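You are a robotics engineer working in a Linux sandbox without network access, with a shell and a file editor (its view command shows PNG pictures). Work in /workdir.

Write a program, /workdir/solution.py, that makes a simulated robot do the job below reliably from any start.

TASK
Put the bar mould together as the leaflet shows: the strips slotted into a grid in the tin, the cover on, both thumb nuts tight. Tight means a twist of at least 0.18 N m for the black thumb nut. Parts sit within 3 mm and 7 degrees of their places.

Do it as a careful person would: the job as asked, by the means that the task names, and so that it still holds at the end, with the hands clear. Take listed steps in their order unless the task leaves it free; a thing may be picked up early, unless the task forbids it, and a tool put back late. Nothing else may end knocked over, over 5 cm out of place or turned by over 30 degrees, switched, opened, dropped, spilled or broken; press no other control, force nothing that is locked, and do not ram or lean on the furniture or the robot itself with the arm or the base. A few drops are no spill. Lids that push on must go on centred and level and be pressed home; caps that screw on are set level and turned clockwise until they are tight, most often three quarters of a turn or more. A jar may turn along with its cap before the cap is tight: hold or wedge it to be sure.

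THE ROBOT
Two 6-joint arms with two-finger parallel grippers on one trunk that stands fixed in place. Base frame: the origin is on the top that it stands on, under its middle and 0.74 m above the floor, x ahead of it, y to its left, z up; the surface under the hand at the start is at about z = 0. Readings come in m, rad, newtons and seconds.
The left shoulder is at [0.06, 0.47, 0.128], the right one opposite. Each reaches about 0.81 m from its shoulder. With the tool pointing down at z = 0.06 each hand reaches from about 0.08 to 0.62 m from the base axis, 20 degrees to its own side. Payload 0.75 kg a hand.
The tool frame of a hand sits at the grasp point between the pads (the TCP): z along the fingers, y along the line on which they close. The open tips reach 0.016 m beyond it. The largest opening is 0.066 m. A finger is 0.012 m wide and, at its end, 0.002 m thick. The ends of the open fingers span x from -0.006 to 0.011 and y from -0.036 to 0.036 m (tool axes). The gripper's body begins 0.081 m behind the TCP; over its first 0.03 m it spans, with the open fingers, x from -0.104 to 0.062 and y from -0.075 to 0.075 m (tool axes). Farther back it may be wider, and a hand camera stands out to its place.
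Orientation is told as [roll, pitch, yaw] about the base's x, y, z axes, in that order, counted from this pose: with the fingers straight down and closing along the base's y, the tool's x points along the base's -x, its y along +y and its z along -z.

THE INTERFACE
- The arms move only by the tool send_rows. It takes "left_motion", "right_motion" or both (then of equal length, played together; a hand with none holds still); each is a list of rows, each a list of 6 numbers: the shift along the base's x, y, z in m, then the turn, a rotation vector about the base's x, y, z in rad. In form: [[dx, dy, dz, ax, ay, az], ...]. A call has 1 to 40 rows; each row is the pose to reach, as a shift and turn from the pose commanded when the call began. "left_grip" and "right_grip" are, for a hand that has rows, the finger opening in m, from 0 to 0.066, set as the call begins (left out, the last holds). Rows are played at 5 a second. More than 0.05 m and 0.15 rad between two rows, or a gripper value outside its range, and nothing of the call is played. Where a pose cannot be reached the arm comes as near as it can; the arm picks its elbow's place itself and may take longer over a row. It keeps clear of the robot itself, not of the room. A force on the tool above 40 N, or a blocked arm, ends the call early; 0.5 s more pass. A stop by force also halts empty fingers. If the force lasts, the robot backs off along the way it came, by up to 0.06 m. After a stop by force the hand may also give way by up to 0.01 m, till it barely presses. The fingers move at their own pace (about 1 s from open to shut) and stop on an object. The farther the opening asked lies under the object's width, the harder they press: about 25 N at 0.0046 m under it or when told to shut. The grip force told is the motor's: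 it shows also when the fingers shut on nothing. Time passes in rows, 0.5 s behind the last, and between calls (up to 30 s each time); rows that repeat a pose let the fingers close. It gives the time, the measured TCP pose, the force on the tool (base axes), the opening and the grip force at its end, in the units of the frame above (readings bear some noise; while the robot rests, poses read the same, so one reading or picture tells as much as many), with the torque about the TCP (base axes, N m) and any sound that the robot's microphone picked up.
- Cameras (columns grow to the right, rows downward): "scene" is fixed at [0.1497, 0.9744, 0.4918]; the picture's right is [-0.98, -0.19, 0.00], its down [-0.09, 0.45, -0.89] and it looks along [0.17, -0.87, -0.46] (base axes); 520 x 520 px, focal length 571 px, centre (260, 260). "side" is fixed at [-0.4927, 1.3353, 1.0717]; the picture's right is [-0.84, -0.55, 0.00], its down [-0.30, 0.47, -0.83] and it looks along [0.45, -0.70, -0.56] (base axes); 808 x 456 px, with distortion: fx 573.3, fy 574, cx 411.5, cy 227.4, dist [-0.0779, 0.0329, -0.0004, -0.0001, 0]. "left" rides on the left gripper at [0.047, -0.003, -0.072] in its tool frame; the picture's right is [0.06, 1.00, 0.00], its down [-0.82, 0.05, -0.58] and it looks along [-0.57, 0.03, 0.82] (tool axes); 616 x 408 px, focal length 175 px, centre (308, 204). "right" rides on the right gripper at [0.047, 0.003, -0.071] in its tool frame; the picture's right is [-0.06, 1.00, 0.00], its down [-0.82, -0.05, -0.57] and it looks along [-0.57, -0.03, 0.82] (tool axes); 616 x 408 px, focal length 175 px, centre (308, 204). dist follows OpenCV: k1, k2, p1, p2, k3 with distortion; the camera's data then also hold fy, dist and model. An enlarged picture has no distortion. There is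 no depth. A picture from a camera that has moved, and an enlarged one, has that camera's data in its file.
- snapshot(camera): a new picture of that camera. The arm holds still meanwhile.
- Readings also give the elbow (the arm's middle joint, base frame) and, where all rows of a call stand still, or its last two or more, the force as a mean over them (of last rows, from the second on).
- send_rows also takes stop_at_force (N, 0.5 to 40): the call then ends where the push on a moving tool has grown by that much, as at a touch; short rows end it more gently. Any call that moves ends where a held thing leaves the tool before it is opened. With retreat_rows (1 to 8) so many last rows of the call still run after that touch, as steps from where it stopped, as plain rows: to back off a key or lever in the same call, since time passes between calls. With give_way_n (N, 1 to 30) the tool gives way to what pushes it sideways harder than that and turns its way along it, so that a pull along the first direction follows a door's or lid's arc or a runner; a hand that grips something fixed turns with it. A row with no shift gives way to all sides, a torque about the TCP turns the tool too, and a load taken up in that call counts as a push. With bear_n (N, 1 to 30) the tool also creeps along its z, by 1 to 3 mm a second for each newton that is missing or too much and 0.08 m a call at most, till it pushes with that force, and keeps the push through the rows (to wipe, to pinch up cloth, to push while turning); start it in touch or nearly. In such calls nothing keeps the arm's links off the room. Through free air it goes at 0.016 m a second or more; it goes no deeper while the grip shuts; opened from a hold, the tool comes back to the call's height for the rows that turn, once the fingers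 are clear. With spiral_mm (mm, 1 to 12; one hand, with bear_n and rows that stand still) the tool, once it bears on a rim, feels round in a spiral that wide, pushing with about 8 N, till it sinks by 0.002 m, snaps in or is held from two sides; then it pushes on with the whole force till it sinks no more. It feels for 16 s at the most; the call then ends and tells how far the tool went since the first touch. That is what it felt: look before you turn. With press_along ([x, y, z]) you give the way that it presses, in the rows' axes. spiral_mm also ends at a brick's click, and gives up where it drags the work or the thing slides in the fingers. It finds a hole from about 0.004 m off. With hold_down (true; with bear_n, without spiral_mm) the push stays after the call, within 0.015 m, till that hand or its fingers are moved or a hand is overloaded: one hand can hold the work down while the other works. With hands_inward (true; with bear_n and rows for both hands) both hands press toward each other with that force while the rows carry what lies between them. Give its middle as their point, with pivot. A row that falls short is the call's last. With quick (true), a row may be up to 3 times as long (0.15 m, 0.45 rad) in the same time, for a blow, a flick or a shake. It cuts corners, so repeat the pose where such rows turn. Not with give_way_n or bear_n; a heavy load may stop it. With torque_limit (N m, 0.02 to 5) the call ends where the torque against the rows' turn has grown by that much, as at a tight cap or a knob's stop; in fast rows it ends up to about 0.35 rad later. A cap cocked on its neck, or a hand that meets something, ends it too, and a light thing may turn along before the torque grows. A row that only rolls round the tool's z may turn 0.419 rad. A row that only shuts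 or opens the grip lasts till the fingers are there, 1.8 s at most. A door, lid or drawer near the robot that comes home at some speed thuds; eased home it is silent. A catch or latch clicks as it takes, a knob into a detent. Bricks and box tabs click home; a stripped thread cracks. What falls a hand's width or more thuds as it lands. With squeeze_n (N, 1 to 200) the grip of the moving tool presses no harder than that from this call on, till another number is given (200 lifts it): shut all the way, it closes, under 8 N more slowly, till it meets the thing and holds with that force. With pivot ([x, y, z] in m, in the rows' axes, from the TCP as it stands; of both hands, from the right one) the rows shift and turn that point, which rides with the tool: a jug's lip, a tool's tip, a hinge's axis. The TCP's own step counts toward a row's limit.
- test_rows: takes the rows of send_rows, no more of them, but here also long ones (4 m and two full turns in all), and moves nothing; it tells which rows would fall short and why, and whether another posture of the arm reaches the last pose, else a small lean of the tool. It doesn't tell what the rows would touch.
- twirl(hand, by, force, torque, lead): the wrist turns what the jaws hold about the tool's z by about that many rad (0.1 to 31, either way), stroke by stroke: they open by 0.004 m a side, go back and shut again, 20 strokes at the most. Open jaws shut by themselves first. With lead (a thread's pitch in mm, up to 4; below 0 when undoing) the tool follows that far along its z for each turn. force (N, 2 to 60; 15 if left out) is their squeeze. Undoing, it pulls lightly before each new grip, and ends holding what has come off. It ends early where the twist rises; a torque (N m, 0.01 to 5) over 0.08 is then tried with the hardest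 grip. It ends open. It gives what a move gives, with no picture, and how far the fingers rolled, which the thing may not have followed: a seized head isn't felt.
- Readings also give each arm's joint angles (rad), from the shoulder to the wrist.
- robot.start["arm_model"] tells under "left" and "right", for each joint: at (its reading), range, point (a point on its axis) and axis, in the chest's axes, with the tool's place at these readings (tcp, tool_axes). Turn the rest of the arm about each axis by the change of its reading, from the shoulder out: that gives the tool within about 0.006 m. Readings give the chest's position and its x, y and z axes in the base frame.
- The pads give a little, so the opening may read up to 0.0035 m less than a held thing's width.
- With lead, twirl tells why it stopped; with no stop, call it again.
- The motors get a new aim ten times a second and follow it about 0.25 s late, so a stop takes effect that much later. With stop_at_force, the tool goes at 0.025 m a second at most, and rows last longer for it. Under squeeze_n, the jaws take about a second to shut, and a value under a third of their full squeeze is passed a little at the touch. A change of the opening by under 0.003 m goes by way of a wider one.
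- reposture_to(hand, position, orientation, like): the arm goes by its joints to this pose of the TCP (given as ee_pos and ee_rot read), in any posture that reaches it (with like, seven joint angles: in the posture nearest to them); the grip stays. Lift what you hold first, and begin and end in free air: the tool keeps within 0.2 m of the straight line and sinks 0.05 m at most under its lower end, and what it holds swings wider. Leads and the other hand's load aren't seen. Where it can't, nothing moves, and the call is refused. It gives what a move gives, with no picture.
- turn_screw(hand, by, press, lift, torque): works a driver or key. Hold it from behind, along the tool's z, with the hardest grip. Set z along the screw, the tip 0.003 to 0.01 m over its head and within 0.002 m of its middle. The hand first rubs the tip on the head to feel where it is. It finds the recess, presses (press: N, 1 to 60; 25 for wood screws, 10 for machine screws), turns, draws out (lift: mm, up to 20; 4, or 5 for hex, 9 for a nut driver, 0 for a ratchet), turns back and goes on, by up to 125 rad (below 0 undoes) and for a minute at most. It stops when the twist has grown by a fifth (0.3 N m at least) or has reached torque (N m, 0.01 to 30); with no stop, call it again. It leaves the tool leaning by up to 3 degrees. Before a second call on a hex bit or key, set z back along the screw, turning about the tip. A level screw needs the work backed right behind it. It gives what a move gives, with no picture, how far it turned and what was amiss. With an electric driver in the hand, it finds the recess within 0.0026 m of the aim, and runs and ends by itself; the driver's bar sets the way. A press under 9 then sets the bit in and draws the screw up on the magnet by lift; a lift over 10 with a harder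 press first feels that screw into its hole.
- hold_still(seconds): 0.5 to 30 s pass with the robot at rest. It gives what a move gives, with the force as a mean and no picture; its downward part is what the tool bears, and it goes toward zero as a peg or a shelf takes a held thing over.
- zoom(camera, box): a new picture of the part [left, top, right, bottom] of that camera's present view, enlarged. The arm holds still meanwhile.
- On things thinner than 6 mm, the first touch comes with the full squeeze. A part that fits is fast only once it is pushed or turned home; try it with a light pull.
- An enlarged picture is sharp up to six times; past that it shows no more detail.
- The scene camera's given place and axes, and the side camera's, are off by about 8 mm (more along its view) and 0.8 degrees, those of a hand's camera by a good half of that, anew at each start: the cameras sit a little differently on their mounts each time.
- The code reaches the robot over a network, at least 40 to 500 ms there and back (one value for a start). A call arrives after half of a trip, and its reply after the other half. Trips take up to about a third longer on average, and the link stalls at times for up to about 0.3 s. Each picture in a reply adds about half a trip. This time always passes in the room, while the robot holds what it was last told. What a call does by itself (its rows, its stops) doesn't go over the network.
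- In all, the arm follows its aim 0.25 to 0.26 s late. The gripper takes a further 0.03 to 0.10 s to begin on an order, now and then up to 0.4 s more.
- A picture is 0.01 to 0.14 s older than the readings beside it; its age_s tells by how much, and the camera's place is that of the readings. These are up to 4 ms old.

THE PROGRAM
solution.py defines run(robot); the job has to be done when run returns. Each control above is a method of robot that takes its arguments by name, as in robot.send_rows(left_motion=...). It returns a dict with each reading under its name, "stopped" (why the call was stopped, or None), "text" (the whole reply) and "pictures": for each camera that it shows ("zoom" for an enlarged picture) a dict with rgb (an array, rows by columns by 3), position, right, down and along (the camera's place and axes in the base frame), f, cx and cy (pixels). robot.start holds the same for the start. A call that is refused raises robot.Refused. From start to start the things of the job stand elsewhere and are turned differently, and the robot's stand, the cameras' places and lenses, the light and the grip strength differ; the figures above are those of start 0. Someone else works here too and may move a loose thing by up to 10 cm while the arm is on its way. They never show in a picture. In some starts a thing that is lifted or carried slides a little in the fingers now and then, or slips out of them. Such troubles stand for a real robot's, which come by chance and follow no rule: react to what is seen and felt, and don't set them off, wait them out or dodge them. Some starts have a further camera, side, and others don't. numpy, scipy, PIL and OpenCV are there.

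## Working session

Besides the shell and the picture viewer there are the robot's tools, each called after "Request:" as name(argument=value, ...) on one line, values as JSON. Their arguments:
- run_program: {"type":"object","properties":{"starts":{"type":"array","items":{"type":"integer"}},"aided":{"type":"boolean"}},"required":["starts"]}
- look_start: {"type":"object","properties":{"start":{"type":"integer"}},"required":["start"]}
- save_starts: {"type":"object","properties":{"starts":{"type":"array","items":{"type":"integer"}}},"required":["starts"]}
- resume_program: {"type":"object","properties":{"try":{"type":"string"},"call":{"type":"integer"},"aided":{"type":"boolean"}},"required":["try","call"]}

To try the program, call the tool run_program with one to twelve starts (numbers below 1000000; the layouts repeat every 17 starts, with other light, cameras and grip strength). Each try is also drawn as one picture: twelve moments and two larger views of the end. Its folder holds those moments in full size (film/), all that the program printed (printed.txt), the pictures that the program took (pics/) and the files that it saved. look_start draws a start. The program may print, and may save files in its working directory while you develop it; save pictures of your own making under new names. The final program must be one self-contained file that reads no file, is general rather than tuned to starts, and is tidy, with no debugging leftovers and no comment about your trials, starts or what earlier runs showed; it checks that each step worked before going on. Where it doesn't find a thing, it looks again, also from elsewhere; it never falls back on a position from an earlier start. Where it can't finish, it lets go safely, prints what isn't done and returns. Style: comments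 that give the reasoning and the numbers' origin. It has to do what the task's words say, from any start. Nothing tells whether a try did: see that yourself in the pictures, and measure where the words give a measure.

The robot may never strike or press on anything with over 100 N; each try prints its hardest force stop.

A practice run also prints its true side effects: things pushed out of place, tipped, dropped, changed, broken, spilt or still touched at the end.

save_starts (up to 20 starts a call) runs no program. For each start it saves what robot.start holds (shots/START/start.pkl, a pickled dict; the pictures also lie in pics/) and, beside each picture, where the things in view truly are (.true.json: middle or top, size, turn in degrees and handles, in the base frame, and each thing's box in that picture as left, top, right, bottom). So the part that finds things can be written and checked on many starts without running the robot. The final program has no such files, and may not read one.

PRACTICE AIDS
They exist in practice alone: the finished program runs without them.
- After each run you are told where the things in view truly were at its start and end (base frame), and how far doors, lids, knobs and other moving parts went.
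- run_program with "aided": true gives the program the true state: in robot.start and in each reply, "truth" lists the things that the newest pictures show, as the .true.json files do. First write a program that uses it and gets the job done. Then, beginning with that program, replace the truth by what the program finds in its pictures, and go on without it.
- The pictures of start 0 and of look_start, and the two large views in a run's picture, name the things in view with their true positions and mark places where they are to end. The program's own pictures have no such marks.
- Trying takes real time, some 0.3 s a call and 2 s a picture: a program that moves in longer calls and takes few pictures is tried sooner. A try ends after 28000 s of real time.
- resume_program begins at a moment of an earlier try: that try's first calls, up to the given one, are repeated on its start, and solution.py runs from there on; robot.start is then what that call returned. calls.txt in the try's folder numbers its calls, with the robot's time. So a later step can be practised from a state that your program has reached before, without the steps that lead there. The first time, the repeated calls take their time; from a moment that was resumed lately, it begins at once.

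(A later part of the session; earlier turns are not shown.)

```bash
cd /workdir; for s in 1 2 10; do grep 'grip l 0 ' runs/011_start$s/trace.txt | awk '{printf "%s/%s ",$6,$7}'; echo; done; grep 'see l strip' runs/011_start2/trace.txt | sed -n '9,14p;27,32p;51,56p' | cut -c1-170; grep 'see l strip' runs/011_start1/trace.txt | sed -n '9,14p;27,32p;51,56p' | cut -c1-170
```

```text
0.0015/23.5 0.0017/23.5 0.002/24.4 0.0013/23.9 0.0015/23.5 0.0012/23.6 0.0014/23.6 0.0014/24.2 
0.0014/32.7 0.0013/33.1 0.0014/32.3 0.0011/32.5 0.0014/32.9 0.0012/33.0 0.0014/32.9 0.0011/33.1 
0.0/23.2 0.0013/29.7 0.0013/30.3 0.0011/30.1 0.0014/29.3 0.0014/29.9 0.0014/29.8 0.0017/30.0 
#13 see l strip 1 OK 46/46 cr 10/10 tw [ 0.6   0.39 -0.49  1.44 -3.43  0.53] st [ 0.71 -0.54 -0.12 -0.05 -0.96 -1.64]
#16 see l strip 1 OK 35/36 cr 6/7 tw [ 0.03  0.34 -0.23  0.84 -0.42 -1.8 ] st [ 0.7  -0.55 -0.11 -0.03 -1.03 -1.84]
#20 see l strip 1 OK 27/30 cr 7/7 tw [ 0.07 -0.18 -0.32 -0.05  1.42 -6.19] st [ 0.07 -0.15 -0.31 -0.    1.37 -5.85]
#23 see l strip 1 NO 15/32 cr 6/7 tw [ 0.07 -0.4   0.28  0.03 -6.18 -3.26] st [ 0.07 -0.16 -0.3  -0.    0.83 -5.83]
#37 see l strip 1 OK 18/30 cr 4/7 tw [  0.14  -1.28  -0.57   0.01  11.35 -15.1 ] st [  0.19  -1.18  -1.31  -0.19  18.31 -18.28]
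#41 see l strip 1 OK 54/55 cr 10/11 tw [-0.64 -0.18 -0.24 -0.04 -0.12  0.29] st [-0.62 -0.17 -0.23  0.    0.1   0.27]
#108 see l strip 4 OK 42/42 cr 2/2 tw [ 0.5  -0.35 -0.44  0.05  0.8  -2.37] st [ 0.82 -0.66 -0.    0.02  0.57 -3.32]
#111 see l strip 4 OK 40/40 cr 1/1 tw [ 0.11 -0.2  -0.03  0.3  -0.08  1.33] st [ 0.81 -0.71 -0.03  0.01  0.44 -2.78]
#115 see l strip 4 OK 20/32 cr 1/1 tw [-0.02  0.07  0.04  0.07 -1.79  4.38] st [-0.02  0.06  0.04 -0.   -1.77  4.09]
#118 see l strip 4 OK 19/33 cr 1/1 tw [ 0.07 -0.2  -0.23 -0.   -1.05  0.51] st [ 0.04 -0.09 -0.27 -0.   -3.15  4.63]
#138 see l strip 4 OK 20/34 cr 1/1 tw [-0.   -0.15 -0.22  0.02  9.96 -4.56] st [ 0.05 -0.2  -0.55 -0.07  7.05  0.77]
#142 see l strip 4 OK 37/37 cr 2/2 tw [-0.39 -0.69 -0.82  0.06  3.23 -1.59] st [-0.37 -0.67 -0.79 -0.01  3.09 -1.47]
#222 see l strip 8 OK 42/42 cr 2/2 tw [ 0.36 -0.4  -0.63  0.12  1.13 -0.21] st [ 0.26 -0.3  -0.16  0.03  0.31 -2.82]
#225 see l strip 8 OK 40/40 cr 1/1 tw [ 0.16 -0.11 -0.03  0.13  0.13 -0.1 ] st [ 0.3  -0.33 -0.18  0.03  0.3  -2.86]
#229 see l strip 8 OK 21/32 cr 1/1 tw [ 0.2   0.15  0.08  0.04 -1.7   4.01] st [ 0.19  0.13  0.09 -0.   -1.66  3.75]
#232 see l strip 8 NO 10/32 cr 1/1 tw [ 0.06 -0.25 -0.3  -0.    1.11 -0.82] st [ 0.19  0.13  0.09 -0.   -1.63  3.68]
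#244 see l strip 8 OK 18/34 cr 1/1 tw [-1.31 -0.4  -0.62  0.    4.23 -2.06] st [-1.1  -0.21 -0.65 -0.01  2.24  1.84]
#248 see l strip 8 OK 28/28 cr 2/2 tw [-0.69  0.85 -0.44 -0.04  3.37 -4.48] st [-0.67  0.83 -0.42 -0.02  3.34 -4.25]
#14 see l strip 1 OK 42/43 cr 8/9 tw [ 0.15  0.78 -1.01  2.28 -5.93 -2.45] st [ 0.59 -0.05 -0.22 -0.01 -2.05 -1.11]
#17 see l strip 1 OK 31/32 cr 6/7 tw [ 0.16 -0.23 -0.5   2.32 -0.97 -0.18] st [ 0.67  0.2  -0.29 -0.04 -2.56 -1.37]
#21 see l strip 1 OK 19/27 cr 7/7 tw [-0.04 -0.01 -0.46 -0.05  2.95 -4.18] st [-0.04  0.   -0.44 -0.    2.71 -3.8 ]
#24 see l strip 1 NO 12/26 cr 4/7 tw [  0.42  -1.12  -0.61   0.02  11.86 -10.32] st [-0.03  0.   -0.43 -0.    2.59 -3.81]
#32 see l strip 1 OK 15/26 cr 4/6 tw [  0.2   -1.19  -1.19   0.03   1.19 -10.85] st [  0.17  -1.03  -1.61  -0.01   3.89 -13.78]
#36 see l strip 1 OK 48/53 cr 8/11 tw [-0.61 -0.23  0.1  -0.05 -7.23  2.46] st [-0.57 -0.23  0.1  -0.02 -6.4   2.35]
#91 see l strip 4 OK 42/42 cr 2/2 tw [ 0.24 -0.47 -0.18 -0.11 -0.03 -0.64] st [ 0.62  0.92  0.02  0.    0.1  -1.33]
#94 see l strip 4 OK 37/37 cr 1/1 tw [ 0.19  0.01 -0.02  0.11  0.09  0.56] st [ 0.64  0.87  0.01 -0.    0.03 -1.12]
#98 see l strip 4 OK 17/31 cr 1/1 tw [ 0.21  0.13  0.04  0.04 -1.19  3.53] st [ 0.2   0.12  0.04 -0.   -1.16  3.26]
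#101 see l strip 4 OK 19/31 cr 1/1 tw [ 0.02 -0.28 -0.21 -0.   -0.31 -0.03] st [ 0.18 -0.1  -0.24 -0.   -1.73  3.23]
#109 see l strip 4 OK 20/31 cr 1/1 tw [ 0.02 -0.11 -0.09  0.    0.77 -0.62] st [ 0.19 -0.18 -0.37 -0.   -1.    2.69]
#113 see l strip 4 OK 42/42 cr 2/2 tw [ 0.1  -0.18 -0.73  0.01  3.37 -2.58] st [ 0.1  -0.18 -0.7  -0.01  3.23 -2.46]
#195 see l strip 8 OK 42/42 cr 2/2 tw [-0.73 -0.17 -0.18 -0.09  0.27  1.05] st [ 0.1   1.19 -0.03 -0.01 -0.32 -0.9 ]
#198 see l strip 8 OK 37/37 cr 1/1 tw [ 0.01  0.03  0.01 -0.04  0.14 -0.68] st [ 0.11  1.2  -0.02 -0.01 -0.22 -1.24]
#202 see l strip 8 OK 16/31 cr 1/1 tw [ 1.4   0.1  -0.02  0.02 -1.45  1.58] st [ 1.38  0.09 -0.01 -0.   -1.42  1.43]
#205 see l strip 8 NO 10/32 cr 1/1 tw [-1.92 -0.3   0.05 -0.    3.81 -0.4 ] st [ 1.37  0.09 -0.01 -0.   -1.41  1.4 ]
#213 see l strip 8 OK 19/31 cr 1/1 tw [ 0.12 -0.39 -0.4  -0.01  3.79 -3.37] st [ 1.49 -0.25 -0.51 -0.01  2.14 -1.61]
#217 see l strip 8 OK 33/42 cr 2/2 tw [-0.08 -0.12 -0.64 -0.    3.72 -6.09] st [-0.08 -0.12 -0.62 -0.03  3.56 -5.59]
```

```bash
cd /workdir; ls; cat build.sh; wc -l src/* dev/*; cat src/10_base.py src/20_parts.py
```

```text
build.sh
dev
mont.py
pics
runs
shots
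solution.py
src
start0
tmp
#!/bin/bash
# ./build.sh            final program;   ./build.sh dev/x.py ...   with the logging wrapper and extras
cd /workdir
python3 - "$@" <<'P'
import sys,glob
files=sorted(glob.glob('src/*.py'))
if len(sys.argv)>1: files+=['dev/wrap.py']+[a for a in sys.argv[1:] if a!='wrap']
s='\n\n\n'.join(open(f).read().strip('\n') for f in files)+'\n'
compile(s,'solution.py','exec');open('solution.py','w').write(s);print(len(s.splitlines()),'lines')
P
   84 src/10_base.py
   17 src/20_parts.py
  225 src/30_edges.py
   73 src/35_shapes.py
   83 src/40_belief.py
  239 src/50_arm.py
   72 src/70_job.py
   21 dev/aid.py
   66 dev/e10.py
   42 dev/e11.py
   22 dev/e12.py
   22 dev/e13.py
   49 dev/e4.py
    8 dev/e5.py
   23 dev/e6.py
   16 dev/e7.py
   25 dev/e8.py
   52 dev/e9.py
   27 dev/ex1.py
   27 dev/ex2.py
   23 dev/ex3.py
   48 dev/ex_base.py
   28 dev/kin0.py
   50 dev/lib.py
  125 dev/vis0.py
   64 dev/wrap.py
 1531 total
"""Put the bar mould together: 3 long strips, 5 short strips, the cover, 2 thumb nuts."""
import cv2
import numpy as np
from scipy import ndimage
from scipy.spatial.transform import Rotation

MM = 0.001
DEG = np.pi / 180
inv = np.linalg.inv
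norm = np.linalg.norm


class Trouble(Exception):
    """A step did not work; the text says which."""


# ---------------------------------------------------------------- poses (4 x 4 matrices)

FINGERS_DOWN = np.diag([-1.0, 1.0, -1.0])


def spin(vector):
    return cv2.Rodrigues(np.asarray(vector, float))[0]


def rotvec(matrix):
    return Rotation.from_matrix(matrix).as_rotvec()


def nearest_rotation(matrix):
    left, _, right = np.linalg.svd(matrix)
    return left @ right


def frame(position=(0, 0, 0), axes=np.eye(3)):
    pose = np.eye(4)
    pose[:3, :3], pose[:3, 3] = axes, position
    return pose


def upright(position, yaw=0.0):
    return frame(position, spin([0, 0, yaw]))


def hand_pose(position, yaw=0.0, lean=0.0):
    """Fingers down, the camera on the -x side at yaw 0; a lean brings it over the fingers."""
    return frame(position, spin([0, 0, yaw]) @ spin([0, lean, 0]) @ FINGERS_DOWN)


def twist(step):
    return frame(step[:3], spin(step[3:]))


def untwist(pose):
    return np.r_[pose[:3, 3], rotvec(pose[:3, :3])]


def shifted(pose, step):
    """The pose moved along, and turned on the spot about, the base's axes."""
    turn = spin(step[3:]) if len(step) == 6 else np.eye(3)
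    return frame(pose[:3, 3] + step[:3], turn @ pose[:3, :3])


def raised(pose, height):
    return shifted(pose, [0, 0, height])


def gap(start, end):
    """The step for which shifted(start, step) is end."""
    return np.r_[end[:3, 3] - start[:3, 3], rotvec(end[:3, :3] @ start[:3, :3].T)]


def carry(pose, points):
    return np.asarray(points, float) @ pose[:3, :3].T + pose[:3, 3]


def heading(pose):
    return np.arctan2(pose[1, 0], pose[0, 0])


def wrapped(angle):
    return (angle + np.pi) % (2 * np.pi) - np.pi


# ---------------------------------------------------------------- the parts' sizes

PITCH = 32 * MM                 # of the grid, both ways
STRIP_THICK, STRIP_HIGH = 2 * MM, 30 * MM
LONG, SHORT = 191 * MM, 127 * MM
SLOT, CHAMFER = 3.5 * MM, 2 * MM
RACK_PITCH, RACK_TOP = 36 * MM, 34 * MM     # between strips; their top edges over the table
RIM = 41 * MM                   # the tin's rim and ears over the table
TIN_HALF = np.array([99, 67]) * MM
EAR_HALF = np.array([128, 30]) * MM
STUD = 114 * MM                 # from the tin's middle
STUD_HIGH = 16.6 * MM             # over the rim
SEATED = -1 * MM                # a strip's top edge, from the rim
COVER_HALF, PLATE, HOLE = np.array([128, 68]) * MM, 2 * MM, 9 * MM
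HANDLE_HALF, HANDLE_TOP = np.array([40, 8]) * MM, 30 * MM
HANDLE_HIGH, HANDLE_BEND = 14 * MM, 3.5 * MM
NUT_WIDE, NUT_HIGH, BORE = 26.2 * MM, 16 * MM, 6.3 * MM
```

```bash
cd /workdir; cat src/30_edges.py src/35_shapes.py
```

```text
# ---------------------------------------------------------------- fitting edges in a picture

# How an edge looks, going outward across it.
METAL = 0    # grey metal, then brown table or wood
DARK = 1     # black plastic, then anything lighter
BAR = 2      # the middle of a strip's top face: a light bar between darker sides
CREASE = 3   # any change of shade, as where a strip's top face meets a chamfer

FIT_FLOOR = np.r_[[0.1 * MM] * 3, [0.05 * DEG] * 3]


def line(start, end, outward, kind, spacing=3 * MM, wall=0.0, bend=0.0):
    """Points on a straight edge, as rows of position, tangent, outward direction, kind, the
    height of the wall under the edge and the radius to which it is rounded."""
    start, end = np.asarray(start, float), np.asarray(end, float)
    length = norm(end - start)
    count = max(round(length / spacing), 1)
    return np.array([[*(start + (end - start) * (i + 0.5) / count), *((end - start) / length),
                      *outward, kind, wall, bend] for i in range(count)])


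def circle(height, radius, kind, count, wall=0.0):
    angles = np.arange(count) * 2 * np.pi / count
    return np.array([[radius * c, radius * s, height, -s, c, 0, c, s, 0, kind, wall, 0]
                     for c, s in zip(np.cos(angles), np.sin(angles))])


def outline(edges, eye):
    """The edges' points as seen from there: where a wall is in view, its foot is the outline."""
    points, tangent, outward = edges[:, :3].copy(), edges[:, 3:6], edges[:, 6:9]
    points[:, 2] -= edges[:, 10] * (((eye - points) * outward).sum(1) > edges[:, 11])
    graze = np.cross(tangent, eye - points)
    graze *= (np.sign((graze * outward).sum(1)) / norm(graze, axis=1))[:, None]
    return np.c_[points + graze * edges[:, 11:], edges[:, 3:]]


def placed(pose, edges):
    axes = pose[:3, :3].T
    return np.c_[carry(pose, edges[:, :3]), edges[:, 3:6] @ axes, edges[:, 6:9] @ axes, edges[:, 9:]]


class Picture:
    """One or more enlargements from one camera pose, joined at the scale of the first."""

    def __init__(self, tiles):
        self.f = tiles[0]["f"]
        spans = []
        for tile in tiles:
            scale = self.f / tile["f"]
            low = -np.array([tile["cx"], tile["cy"]]) * scale
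            spans.append((low, low + np.array(tile["rgb"].shape[1::-1]) * scale, scale))
        origin = np.min([low for low, _, _ in spans], axis=0)
        self.size = np.round(np.max([high for _, high, _ in spans], axis=0) - origin).astype(int)
        self.centre = -origin - 0.5     # cx and cy count from the first pixel's corner
        self.rgb = np.zeros((self.size[1], self.size[0], 3), np.float32)
        for tile, (low, high, scale) in zip(tiles, spans):
            x, y = low - origin + (scale - 1) / 2
            warped = cv2.warpAffine(tile["rgb"], np.array([[scale, 0, x], [0, scale, y]]),
                                    tuple(map(int, self.size)), borderMode=cv2.BORDER_REPLICATE)
            (left, top), (right, bottom) = np.round([low - origin, high - origin]).astype(int)
            self.rgb[top:bottom, left:right] = warped[top:bottom, left:right]
        self.hidden = np.zeros(self.rgb.shape[:2], np.uint8)

    def hide(self, corners):
        corners = np.clip(corners, -3e4, 3e4).round().astype(np.int32)
        cv2.fillPoly(self.hidden, [corners], 1)
        cv2.polylines(self.hidden, [corners], True, 1, round(self.f / 50))

    def project(self, points):
        """Pixels of points in the camera's frame; those behind it land far outside."""
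        depth = points[..., 2:]
        return np.where(depth > 5 * MM, points[..., :2] / np.maximum(depth, MM) * self.f, 1e4) \
            + self.centre

    def inside(self, pixels, margin=3):
        framed = np.clip(pixels, margin, self.size - 1 - margin)
        column, row = np.moveaxis(framed.round().astype(int), -1, 0)
        return np.all(framed == pixels, axis=-1) & (self.hidden[row, column] == 0)

    def colours(self, pixels):
        pixels = pixels.astype(np.float32)
        return cv2.remap(self.rgb, pixels[..., 0], pixels[..., 1], cv2.INTER_LINEAR,
                         borderMode=cv2.BORDER_REPLICATE)


def redness(rgb):
    """Near 0 on metal, 0.25 to 0.7 on the table and on wood; the 12 damps the grain."""
    return np.log((rgb[..., 0] + 12) / (rgb[..., 2] + 12))


class Sighting:
    """A model's edges as a pose puts them into a picture, and the evidence across each."""

    STEP = 0.5   # pixels between samples across an edge

    def __init__(self, picture, edges, pose):
        edges = outline(edges, inv(pose)[:3, 3])
        seen = placed(pose, edges)
        pixels = picture.project(seen[:, :3])
        self.index = np.flatnonzero(picture.inside(pixels))
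        self.picture, self.pixels = picture, pixels[self.index]
        edges, seen = edges[self.index], seen[self.index]
        self.kind = edges[:, 9]
        points = seen[:, :3]
        along = picture.project(points + 0.1 * MM * seen[:, 3:6]) - self.pixels
        self.along = along / (norm(along, axis=1)[:, None] + 1e-12)
        across = self.along[:, ::-1] * [-1, 1]
        outward = ((picture.project(points + 0.1 * MM * seen[:, 6:9]) - self.pixels) * across).sum(1)
        self.across = across * np.where(outward < 0, -1, 1)[:, None]
        self.half_bar = np.maximum(np.abs(outward) / (0.1 * MM) * STRIP_THICK / 2, 1.2)
        # Pixels across the edge for each metre and radian of a twist of the model.
        push = np.c_[self.across, -(self.across * points[:, :2]).sum(1) / points[:, 2]]
        push = push * picture.f / points[:, 2:] @ pose[:3, :3]
        self.jacobian = np.c_[push, np.cross(edges[:, :3], push)]

    def scan(self, reach):
        """Rate each place within reach pixels from 0 to 1, and find the peaks' exact places."""
        half = int((reach + self.half_bar.max() + 4) / self.STEP)
        self.offsets = np.arange(-half, half + 1) * self.STEP
        grid = self.pixels[:, None] + self.across[:, None] * self.offsets[:, None]
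        # Average along the edge, but stay on the strip's narrow top face at a crease.
        width = np.where(self.kind == CREASE, 0.35, 1.0)[:, None] * self.along
        rgb = np.mean([self.picture.colours(grid + k * width[:, None]) for k in range(-2, 3)], 0)
        light = rgb.mean(2)
        rows, columns = np.indices(light.shape)

        def slope(values):   # a step of 1, blurred by one pixel, gives 1
            return ndimage.gaussian_filter1d(values, 2, axis=1, order=1, mode="nearest") * 5

        def beside(values, pixels):
            return ndimage.map_coordinates(values, [rows, columns + pixels / self.STEP],
                                           order=1, mode="nearest")

        # Ratios tell edges apart in any light; differences place them without a bias.
        within, half_bar = beside(light, -2.0), self.half_bar[:, None]
        blue = slope(rgb[..., 2])
        ratio = slope(np.log(rgb[..., 2] + 20))
        red, reddening = rgb[..., 0], slope(redness(rgb)) / 0.25
        rating = {METAL: reddening * (within > 55),
                  DARK: np.maximum(slope(np.log(red + 20)) / 0.3, reddening) * (within < 110),
                  BAR: np.minimum(beside(ratio, -half_bar), -beside(ratio, half_bar)) / 0.25,
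                  CREASE: np.abs(ratio) / 0.15}
        sharp = {METAL: slope(red) - 1.3 * blue, DARK: slope(red),
                 BAR: beside(blue, -half_bar) - beside(blue, half_bar), CREASE: np.abs(blue)}
        which = [(self.kind == kind)[:, None] for kind in rating]
        rating, sharp = np.select(which, list(rating.values())), np.select(which, list(sharp.values()))
        self.rating = np.tanh(np.maximum(rating, 0)) * self.picture.inside(grid, 2)
        before, after = np.roll(sharp, 1, 1), np.roll(sharp, -1, 1)
        peak = (sharp > before) & (sharp >= after) & (sharp > 0)
        self.peaks = peak * ndimage.maximum_filter1d(self.rating, 5, axis=1)
        self.places = self.offsets + self.STEP / 2 * (before - after) \
            / np.minimum(before - 2 * sharp + after, -1e-6)

    def scores(self, twists, blur):
        """Total rating that each of these twists would reach, forgiving blur pixels."""
        size = 2 * int(blur / self.STEP) + 1
        rating = ndimage.uniform_filter1d(ndimage.maximum_filter1d(self.rating, size, axis=1),
                                          size, axis=1)
        columns = np.round((twists @ self.jacobian.T - self.offsets[0]) / self.STEP).astype(int)
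        columns = np.clip(columns, 0, len(self.offsets) - 1)
        weight = np.where(self.kind == CREASE, 3.0, 1.0)
        return rating[np.arange(len(rating)), columns] @ weight

    def nearest(self, window):
        """For each point the offset of the best peak near it, and whether there is one."""
        merit = self.peaks * np.exp(-0.5 * (self.offsets / window) ** 2)
        best, rows = merit.argmax(1), np.arange(len(merit))
        return self.places[rows, best], merit[rows, best] > 0.3


class Fit:
    """The pose of a model that best explains a picture, given how far off it may be."""

    def __init__(self, picture, edges, pose, spread):
        self.twist = np.zeros(6)
        self.information, self.pull = np.zeros((6, 6)), np.zeros(6)
        self.good, self.shown = np.zeros(len(edges), bool), np.zeros(len(edges), bool)
        prior = inv(spread)
        if self.search(picture, edges, pose, spread, prior):
            self.refine(picture, edges, pose, prior)
        self.pose = pose @ twist(self.twist)

    def search(self, picture, edges, pose, spread, prior):
        """Try a shrinking cloud of poses, so that the nearest wrong edge does not catch the fit."""
        random = np.random.default_rng(0)
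        cloud = spread * 1.5 ** 2
        for _ in range(12):
            sighting = Sighting(picture, edges, pose @ twist(self.twist))
            if not len(sighting.index):
                return False
            jacobian = sighting.jacobian
            wander = np.sqrt(((jacobian @ cloud) * jacobian).sum(1))
            if np.percentile(wander, 95) < 0.7:
                break
            sighting.scan(min(3 * wander.max(), 90))
            steps = random.standard_normal((1500, 6)) @ np.linalg.cholesky(cloud).T
            tried = self.twist + steps
            merit = sighting.scores(steps, max(0.2 * np.median(wander), 0.5)) \
                - 0.25 * ((tried @ prior) * tried).sum(1)
            best = tried[np.argsort(-merit)[:40]]
            self.twist = best.mean(0)
            cloud = np.cov(best.T) + 0.05 * cloud
        return True

    def refine(self, picture, edges, pose, prior):
        for window in (2.5, 2.0, 1.5, 1.5):
            sighting = Sighting(picture, edges, pose @ twist(self.twist))
            if not len(sighting.index):
                return
            sighting.scan(3 * window)
            offsets, found = sighting.nearest(window)
            jacobian, step = sighting.jacobian, np.zeros(6)
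            # Neighbours on an edge share their errors, so each counts as good to 0.8 pixels only.
            trust = found / np.where(sighting.kind == CREASE, 0.5, 0.8) ** 2
            for _ in range(4):
                misfit = offsets - jacobian @ step
                weighted = jacobian.T * trust / (1 + (misfit / (0.4 * window)) ** 2)
                information = weighted @ jacobian
                step = np.linalg.solve(information + prior, weighted @ offsets - prior @ self.twist)
            self.twist = self.twist + step
        self.information, self.pull = information, prior @ self.twist
        self.shown[sighting.index] = True
        self.good[sighting.index] = found & (np.abs(misfit) < 1.0)


# ---------------------------------------------------------------- the shapes, as edges

SIGNS = (1, -1)


def finger_corners(opening, side):
    """A fingertip's outline as the hand's camera sees it (tool frame, fitted to pictures):
    a point up the outer edge, the tip's two corners, a point up the inner edge."""
    corners = np.array([[15.4, 14.2, -17.4], [8.75, -0.8, 16.6], [-2, 0, 16.6], [-16.3, 4, -23.4]])
    return (corners * MM + [0, opening / 2, 0]) * [1, side, 1]


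def finger_edges(opening):
    edges = []
    for side in SIGNS:
        outer, front, back, inner = finger_corners(opening, side)
        tip = back + [10.75 * MM, 0, 0]
        edges += [line(front, outer, (1, 0, 0.5), DARK, 1.5 * MM)[3:],
                  line(back, tip, (0, -side, 1), DARK, 1.2 * MM)[2:-1],
                  line(back, inner, (-1, -side, 0), DARK, 2 * MM)[2:]]
    return np.vstack(edges)


def tin_edges():
    """Origin in the middle of the rim, x from stud to stud. The round corners are left out."""
    (long, wide), (ear, tab) = TIN_HALF, EAR_HALF
    edges = []
    for a in SIGNS:
        edges += [line((7 * MM - long, a * wide, 0), (long - 7 * MM, a * wide, 0), (0, a, 0), METAL),
                  line((a * ear, 2 * MM - tab, 0), (a * ear, tab - 2 * MM, 0), (a, 0, 0), METAL)]
        for b in SIGNS:
            edges += [line((a * long, b * (tab + 4 * MM), 0), (a * long, b * (wide - 7 * MM), 0),
                           (a, 0, 0), METAL),
                      line((a * (long + 3 * MM), b * tab, 0), (a * (ear - 2 * MM), b * tab, 0),
                           (0, b, 0), METAL)]
    return np.vstack(edges)


def strip_edges(length):
    """Origin in the middle of the top face, x along it. Only a long strip's top has slots."""
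    slots = np.arange(-2, 3) * PITCH if length == LONG else np.zeros(0)
    starts = np.r_[-length / 2, slots + SLOT / 2] + CHAMFER
    ends = np.r_[slots - SLOT / 2, length / 2] - CHAMFER
    edges = []
    for start, end in zip(starts, ends):
        edges.append(line((start + MM, 0, 0), (end - MM, 0, 0), (0, 1, 0), BAR))
        edges += [line((x, -MM, 0), (x, MM, 0), (way, 0, 0), CREASE)
                  for x, way in ((start, -1), (end, 1))]
    return np.vstack(edges)


def box_edges(half, top, high, kind, bend=0.0):
    long, wide = half - bend
    edges = []
    for a in SIGNS:
        for start, end, outward in (((-long + MM, a * wide), (long - MM, a * wide), (0, a, 0)),
                                    ((a * long, MM - wide), (a * long, wide - MM), (a, 0, 0))):
            spacing = min(3 * MM, norm(np.subtract(start, end)) / 8)
            edges.append(line((*start, top - bend), (*end, top - bend), outward, kind, spacing,
                              high - 2 * bend, bend))
    return np.vstack(edges)


def cover_edges():
    """Origin in the middle of the plate's top face, x from hole to hole."""
    return np.vstack([box_edges(COVER_HALF, 0, PLATE, METAL),
                      box_edges(HANDLE_HALF, HANDLE_TOP, HANDLE_HIGH, DARK, HANDLE_BEND)])


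def nut_edges():
    """Origin in the middle of the underside. The ten lobes, 0.5 mm proud, average out."""
    return np.vstack([circle(NUT_HIGH - MM, NUT_WIDE / 2, DARK, 40, wall=10 * MM),
                      circle(NUT_HIGH, BORE / 2, DARK, 12)])
```

```bash
cd /workdir; cat src/40_belief.py src/50_arm.py
```

```text
# ---------------------------------------------------------------- what is believed

class Belief:
    """One Kalman filter over the arms' errors and the things' poses.

    The readings are centimetres and degrees off, but off by a few constants (joint zeros, sag,
    the camera's mount). Every picture of a known shape tells about these and the shape at once.
    """

    def __init__(self):
        self.mean, self.spread, self.slots = np.zeros(0), np.zeros((0, 0)), {}

    def __getitem__(self, key):
        return self.mean[self.slots[key]]

    def renew(self, key, deviations):
        """Begin, or begin again, with these unknowns at 0 and tied to nothing else."""
        if key not in self.slots:
            self.slots[key] = len(self.mean) + np.arange(len(deviations))
            self.mean = np.pad(self.mean, (0, len(deviations)))
            self.spread = np.pad(self.spread, (0, len(deviations)))
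        self.fade(key, 0.0, deviations)

    def fade(self, key, keep, deviations):
        """Keep only a share of what is known of these unknowns, and add so much doubt."""
        slots = self.slots[key]
        self.mean[slots] *= keep
        self.spread[slots] *= keep
        self.spread[:, slots] *= keep
        self.spread[slots, slots] += np.square(deviations)

    def slope(self, pose_of, keys):
        """A pose that depends on these unknowns, and its twist for a change of each."""
        pose = pose_of()
        slope = np.zeros((6, len(self.mean)))
        for slot in np.concatenate([self.slots[key] for key in set(keys)]):
            self.mean[slot] += 1e-5
            change = inv(pose) @ pose_of()
            self.mean[slot] -= 1e-5
            slope[:, slot] = np.r_[change[:3, 3], change[2, 1], change[0, 2], change[1, 0]] / 1e-5
        return pose, slope

    def expect(self, pose_of, keys):
        pose, slope = self.slope(pose_of, keys)
        return pose, slope @ self.spread @ slope.T

    def absorb(self, pose_of, keys, fit):
        """Take in a fit of that pose; three rounds, as the first errors are not small."""
        before = self.mean.copy()
        # No picture is trusted beyond FIT_FLOOR, however many points it has.
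        soften = inv(fit.information @ np.diag(FIT_FLOOR ** 2) + np.eye(6))
        information, pull = soften @ fit.information, soften @ fit.pull
        for _ in range(3):
            pose, slope = self.slope(pose_of, keys)
            off = untwist(inv(pose) @ fit.pose) + slope @ (self.mean - before)
            shared = self.spread @ slope.T
            gain = shared @ inv(information @ slope @ shared + np.eye(6))
            self.mean = before + gain @ (pull + information @ off)
        self.spread = self.spread - gain @ information @ shared.T
        self.spread = (self.spread + self.spread.T) / 2


class Thing:
    """A rigid shape, standing free or riding on a carrier (another thing or a hand)."""

    def __init__(self, belief, name, edges):
        self.belief, self.name, self.edges = belief, name, edges
        self.carrier, self.base = None, None

    def put(self, pose, doubt, carrier=None):
        """Say anew where it is (base frame), and how sure that is along its own axes."""
        self.carrier = carrier
        self.base = inv(carrier.pose()) @ pose if carrier else pose
        self.belief.renew(self, doubt)

    def local(self):
        return self.base @ twist(self.belief[self])

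    def pose(self):
        return self.carrier.pose() @ self.local() if self.carrier else self.local()

    def keys(self):
        return [self] + (self.carrier.keys() if self.carrier else [])
# ---------------------------------------------------------------- the arms

class Chain:
    """The six moving joints of an arm, from the arm model of the start."""

    def __init__(self, start, side):
        model, chest = start["arm_model"][side], np.array(start["chest position"])
        self.moving = moving = np.ptp(model["range"], axis=1) > 0
        self.zero, self.range = np.array(model["at"])[moving], np.array(model["range"])[moving]
        self.points = np.array(model["point"])[moving] + chest
        axes = np.array(model["axis"])[moving]
        self.axes = axes / norm(axes, axis=1)[:, None]
        self.tool = frame(model["tcp"] + chest, nearest_rotation(np.transpose(model["tool_axes"])))

    def walk(self, angles):
        """The tool's pose, and a point on each joint's axis with its direction."""
        pose, points, axes = np.eye(4), [], []
        for point, axis, angle in zip(self.points, self.axes, angles - self.zero):
            points.append(pose[:3, :3] @ point + pose[:3, 3])
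            axes.append(pose[:3, :3] @ axis)
            turn = spin(axis * angle)
            pose = pose @ frame(point - turn @ point, turn)
        return pose @ self.tool, np.array(points), np.array(axes)

    def pose(self, angles):
        return self.walk(angles)[0]

    def angles(self, pose, near):
        """Newton's method from a nearby posture; None where the pose is out of reach."""
        for _ in range(40):
            reached, points, axes = self.walk(near)
            off = gap(reached, pose)
            if np.abs(off).max() < 1e-6:
                return near
            jacobian = np.c_[np.cross(axes, reached[:3, 3] - points), axes].T
            step = np.linalg.solve(jacobian.T @ jacobian + 1e-7 * np.eye(6), jacobian.T @ off)
            near = near + step / max(np.abs(step).max() / 0.3, 1)
        return None

    def levers(self, angles):
        """Gravity's lever at each joint, for the mass of the hand and for that of the elbow."""
        pose, points, axes = self.walk(angles)
        hand = np.cross(axes, carry(pose, [0, 0, -0.1]) - points)[:, 2]
        elbow = np.cross(axes[1], points[2] - points[1])[2]
        return hand, elbow


# Before a joint moves, its command must lead it by its friction and by gravity's pull
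# (rad, and rad for each metre of lever; both fitted to commands and readings).
PLAY = np.array([2.0, 9.5, 6.5, 2.6, 3.2, 2.4]) * 1e-3
DROOP = np.array([0, 35, 35, 0, 0, 0]) * 1e-3
FLIP = 2.5e-3                   # a smaller turning round is mostly the readings' noise
RUN_UP = np.array([12, 12, 15, 20, 20, 20]) * 1e-3      # well over a joint's jump of 9e-3
# What the constant errors leave unexplained, fading over 0.15 m or 1 rad of travel.
STRAY = np.r_[[0.4 * MM] * 3, [0.002] * 3]
WIDE_OPEN = 66 * MM
FINGERTIP = 16.5 * MM           # beyond the TCP
VIEW = [103, 0, 513, 272]       # the part of a hand's picture that the gripper leaves most free


def camera_pose(picture):
    axes = np.transpose([picture["right"], picture["down"], picture["along"]])
    return frame(picture["position"], nearest_rotation(axes))


class Arm:
    """Moves and sees in true poses, that is, with the believed errors taken out."""

    def __init__(self, robot, side, belief):
        self.robot, self.side, self.belief = robot, side, belief
        self.chain = Chain(robot.start, side)
        self.mount = inv(self.pose_read(robot.start)) @ camera_pose(robot.start["pictures"][side])
        self.zeros, self.sag, self.load, self.skew, self.stray = ((side, n) for n in range(5))
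        belief.renew(self.zeros, [0.04] * 6)
        belief.renew(self.sag, [0.08] * 5)
        belief.renew(self.load, [0] * 5)
        belief.renew(self.skew, [4 * MM, 4 * MM, 9 * MM, 0.01, 0.01, 0.01])
        belief.renew(self.stray, STRAY)
        self.angles, self.slack, self.mounts = self.chain.zero, np.zeros(6), []
        self.take(robot.start)

    # ---- where it is

    def pose_read(self, reply):
        turn = Rotation.from_euler("xyz", reply[self.side + "_ee_rot"]).as_matrix()
        return frame(reply[self.side + "_ee_pos"], turn @ FINGERS_DOWN)

    def take(self, reply):
        """Read a reply. Joints and pose bear separate noise, so their mean is used."""
        self.reply, self.opening = reply, reply[self.side + "_width"]
        told = np.array(reply[self.side + "_joint angles"])[self.chain.moving]
        solved = self.chain.angles(self.pose_read(reply), told)
        before, self.angles = self.angles, told if solved is None else (told + solved) / 2
        way = gap(self.chain.pose(before), self.chain.pose(self.angles))
        keep = np.exp(-norm(way[:3]) / 0.15 - norm(way[3:]))
        self.belief.fade(self.stray, keep, STRAY * np.sqrt(1 - keep ** 2))
        # Rows count from the command, which is taken to lead the joints as in free air.
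        self.command = self.command_for(self.angles, self.slack)

    def errors(self, angles):
        hand, elbow = self.chain.levers(angles)
        sag = self.belief[self.sag] + self.belief[self.load]
        return self.belief[self.zeros] + np.r_[0, sag[:4], 0] * hand + np.eye(6)[1] * sag[4] * elbow

    def pose(self, angles=None):
        angles = self.angles if angles is None else angles
        return shifted(self.chain.pose(angles + self.errors(angles)), self.belief[self.stray])

    def camera(self, angles=None):
        return self.pose(angles) @ self.mount @ twist(self.belief[self.skew])

    def keys(self):
        return [self.zeros, self.sag, self.load, self.stray]

    def posture(self, pose, near=None):
        """The joint readings at which the tool truly has this pose; None if out of reach."""
        near = self.angles if near is None else near
        true = self.chain.angles(shifted(pose, -self.belief[self.stray]), near + self.errors(near))
        if true is None:
            return None
        angles = wrapped(true - self.errors(true - self.errors(true)))
        low, high = self.chain.range.T
        return angles if np.all((angles > low + 0.03) & (angles < high - 0.03)) else None

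    # ---- moving

    def command_for(self, angles, slack):
        return self.chain.pose(angles + slack + DROOP * self.chain.levers(angles)[0])

    def send(self, rows, grip=None, **options):
        options[self.side + "_motion"] = np.asarray(rows, float).tolist()
        if grip is not None:
            options[self.side + "_grip"] = float(grip)
        self.take(self.robot.send_rows(**options))
        return self.reply["stopped"]

    def go(self, goal, step=25 * MM, grip=None, touching=False, **options):
        """In a straight line, by about step a row. A move that may end in touch keeps its push."""
        start, first, last = self.pose(), self.angles, self.posture(goal)
        if last is None:
            raise Trouble(f"the {self.side} arm does not reach {goal[:3, 3].round(3)}")
        way = goal[:3, 3] - start[:3, 3]
        turn = max(np.abs(last - first).max(), norm(gap(start, goal)[3:]))
        count = int(max(norm(way) / step, turn / 0.09)) + 1
        if count > 36:
            middle = self.chain.pose((first + last) / 2)
            self.go(frame(start[:3, 3] + way / 2, middle[:3, :3]), step, grip, touching, **options)
            return self.go(goal, step, None, touching, **options)
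        angles, commands = first, []
        for share in np.arange(1, count + 1) / count:
            # Turning as the joints would keeps the wrist within its range.
            between = first + share * (last - first)
            axes = self.chain.pose(between + self.errors(between))[:3, :3]
            after = self.posture(frame(start[:3, 3] + share * way, axes), angles)
            after = between if after is None else after
            self.slack = np.clip(self.slack + (after - angles) * PLAY / FLIP, -PLAY, PLAY)
            angles = after
            commands.append(self.command_for(angles, self.slack))
        stopped = self.send([gap(self.command, pose) for pose in commands + commands[-1:]],
                            grip, **options)
        if not stopped:
            # A joint that overshot rests within its play.
            self.slack = np.clip(self.slack + angles - self.angles, -PLAY, PLAY)
            self.command = commands[-1] if touching else self.command_for(self.angles, self.slack)
        return stopped

    def approach(self, goal, within):
        """Come down to goal until the tool is that near it sideways, yaw counted at 0.1 m.

        The joints stick and slip, so a small correction misses by as much as it mends. A run-up
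        in which every joint slides repeats to 0.6 mm, and its miss can be aimed off."""
        there = self.posture(goal)
        way = self.posture(raised(goal, 12 * MM)) - there
        back = there + np.where(way < 0, -1, 1) * np.maximum(np.abs(way), RUN_UP)
        run_up = self.chain.pose(back + self.errors(back))
        for attempt in range(9):
            target = raised(goal, 3 * MM * (attempt == 0))      # the first miss may be that large
            self.go(run_up, step=8 * MM, touching=attempt > 0)
            self.go(target, step=4 * MM, touching=True)
            off = gap(target, self.pose())
            if attempt and max(norm(off[:2]), abs(off[2]) / 2, 0.1 * norm(off[3:]) / 2,
                               0.1 * abs(off[5])) < within * (1 + attempt / 12):
                return
            self.command = shifted(self.command, off * max(0.8 - 0.2 * attempt, 0.4))

    def grip(self, opening, **options):
        command = self.command
        self.send(np.zeros((4, 6)), opening, **options)
        self.command = command

    # ---- seeing

    def look(self, *boxes, fingers=False):
        tiles = [self.robot.zoom(camera=self.side, box=list(box))["pictures"]["zoom"]
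                 for box in boxes or [VIEW]]
        # The picture's place is a third reading, once the mount that it assumes is averaged out.
        told = camera_pose(tiles[0])
        self.mounts.append(untwist(inv(self.chain.pose(self.angles) @ self.mount) @ told))
        tool = told @ inv(self.mount @ twist(np.mean(self.mounts, axis=0)))
        self.angles = self.angles + (self.chain.angles(tool, self.angles) - self.angles) / 3
        picture = Picture(tiles)
        if not fingers:
            self.hide_fingers(picture)
        return picture

    def hide_fingers(self, picture):
        into_camera = inv(self.mount @ twist(self.belief[self.skew]))
        for side in SIGNS:
            corners = picture.project(carry(into_camera, finger_corners(self.opening, side)))
            outer, front, back, inner = corners
            # The knuckle bulges out level with the point up the outer edge.
            far = 10 * picture.f
            picture.hide([outer + [side * far, 0], outer, front, back, back + 10 * (inner - back),
                          outer + [side * far, far]])

    def calibrate(self, picture):
        """The open fingers are a known shape at a known place, which shows how the camera sits."""
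        def pose_of():
            return inv(self.mount @ twist(self.belief[self.skew]))

        pose, spread = self.belief.expect(pose_of, [self.skew])
        fit = Fit(picture, finger_edges(WIDE_OPEN), pose, spread + np.diag(FIT_FLOOR ** 2) * 4)
        if fit.good.mean() > 0.6:
            self.belief.absorb(pose_of, [self.skew], fit)
        return fit.good.mean() > 0.6

    def see(self, picture, thing, edges=None, least=0.5):
        """Fit a thing; believe it if that share of its edges in view is found."""
        def pose_of():
            return inv(self.camera()) @ thing.pose()

        keys = self.keys() + [self.skew] + thing.keys()
        pose, spread = self.belief.expect(pose_of, keys)
        edges = thing.edges if edges is None else edges
        fit = Fit(picture, edges, pose, 2 * spread + np.diag(FIT_FLOOR ** 2) * 9)
        fit.taken = fit.good.sum() >= max(least * fit.shown.sum(), 8)
        if fit.taken:
            self.belief.absorb(pose_of, keys, fit)
        return fit
```

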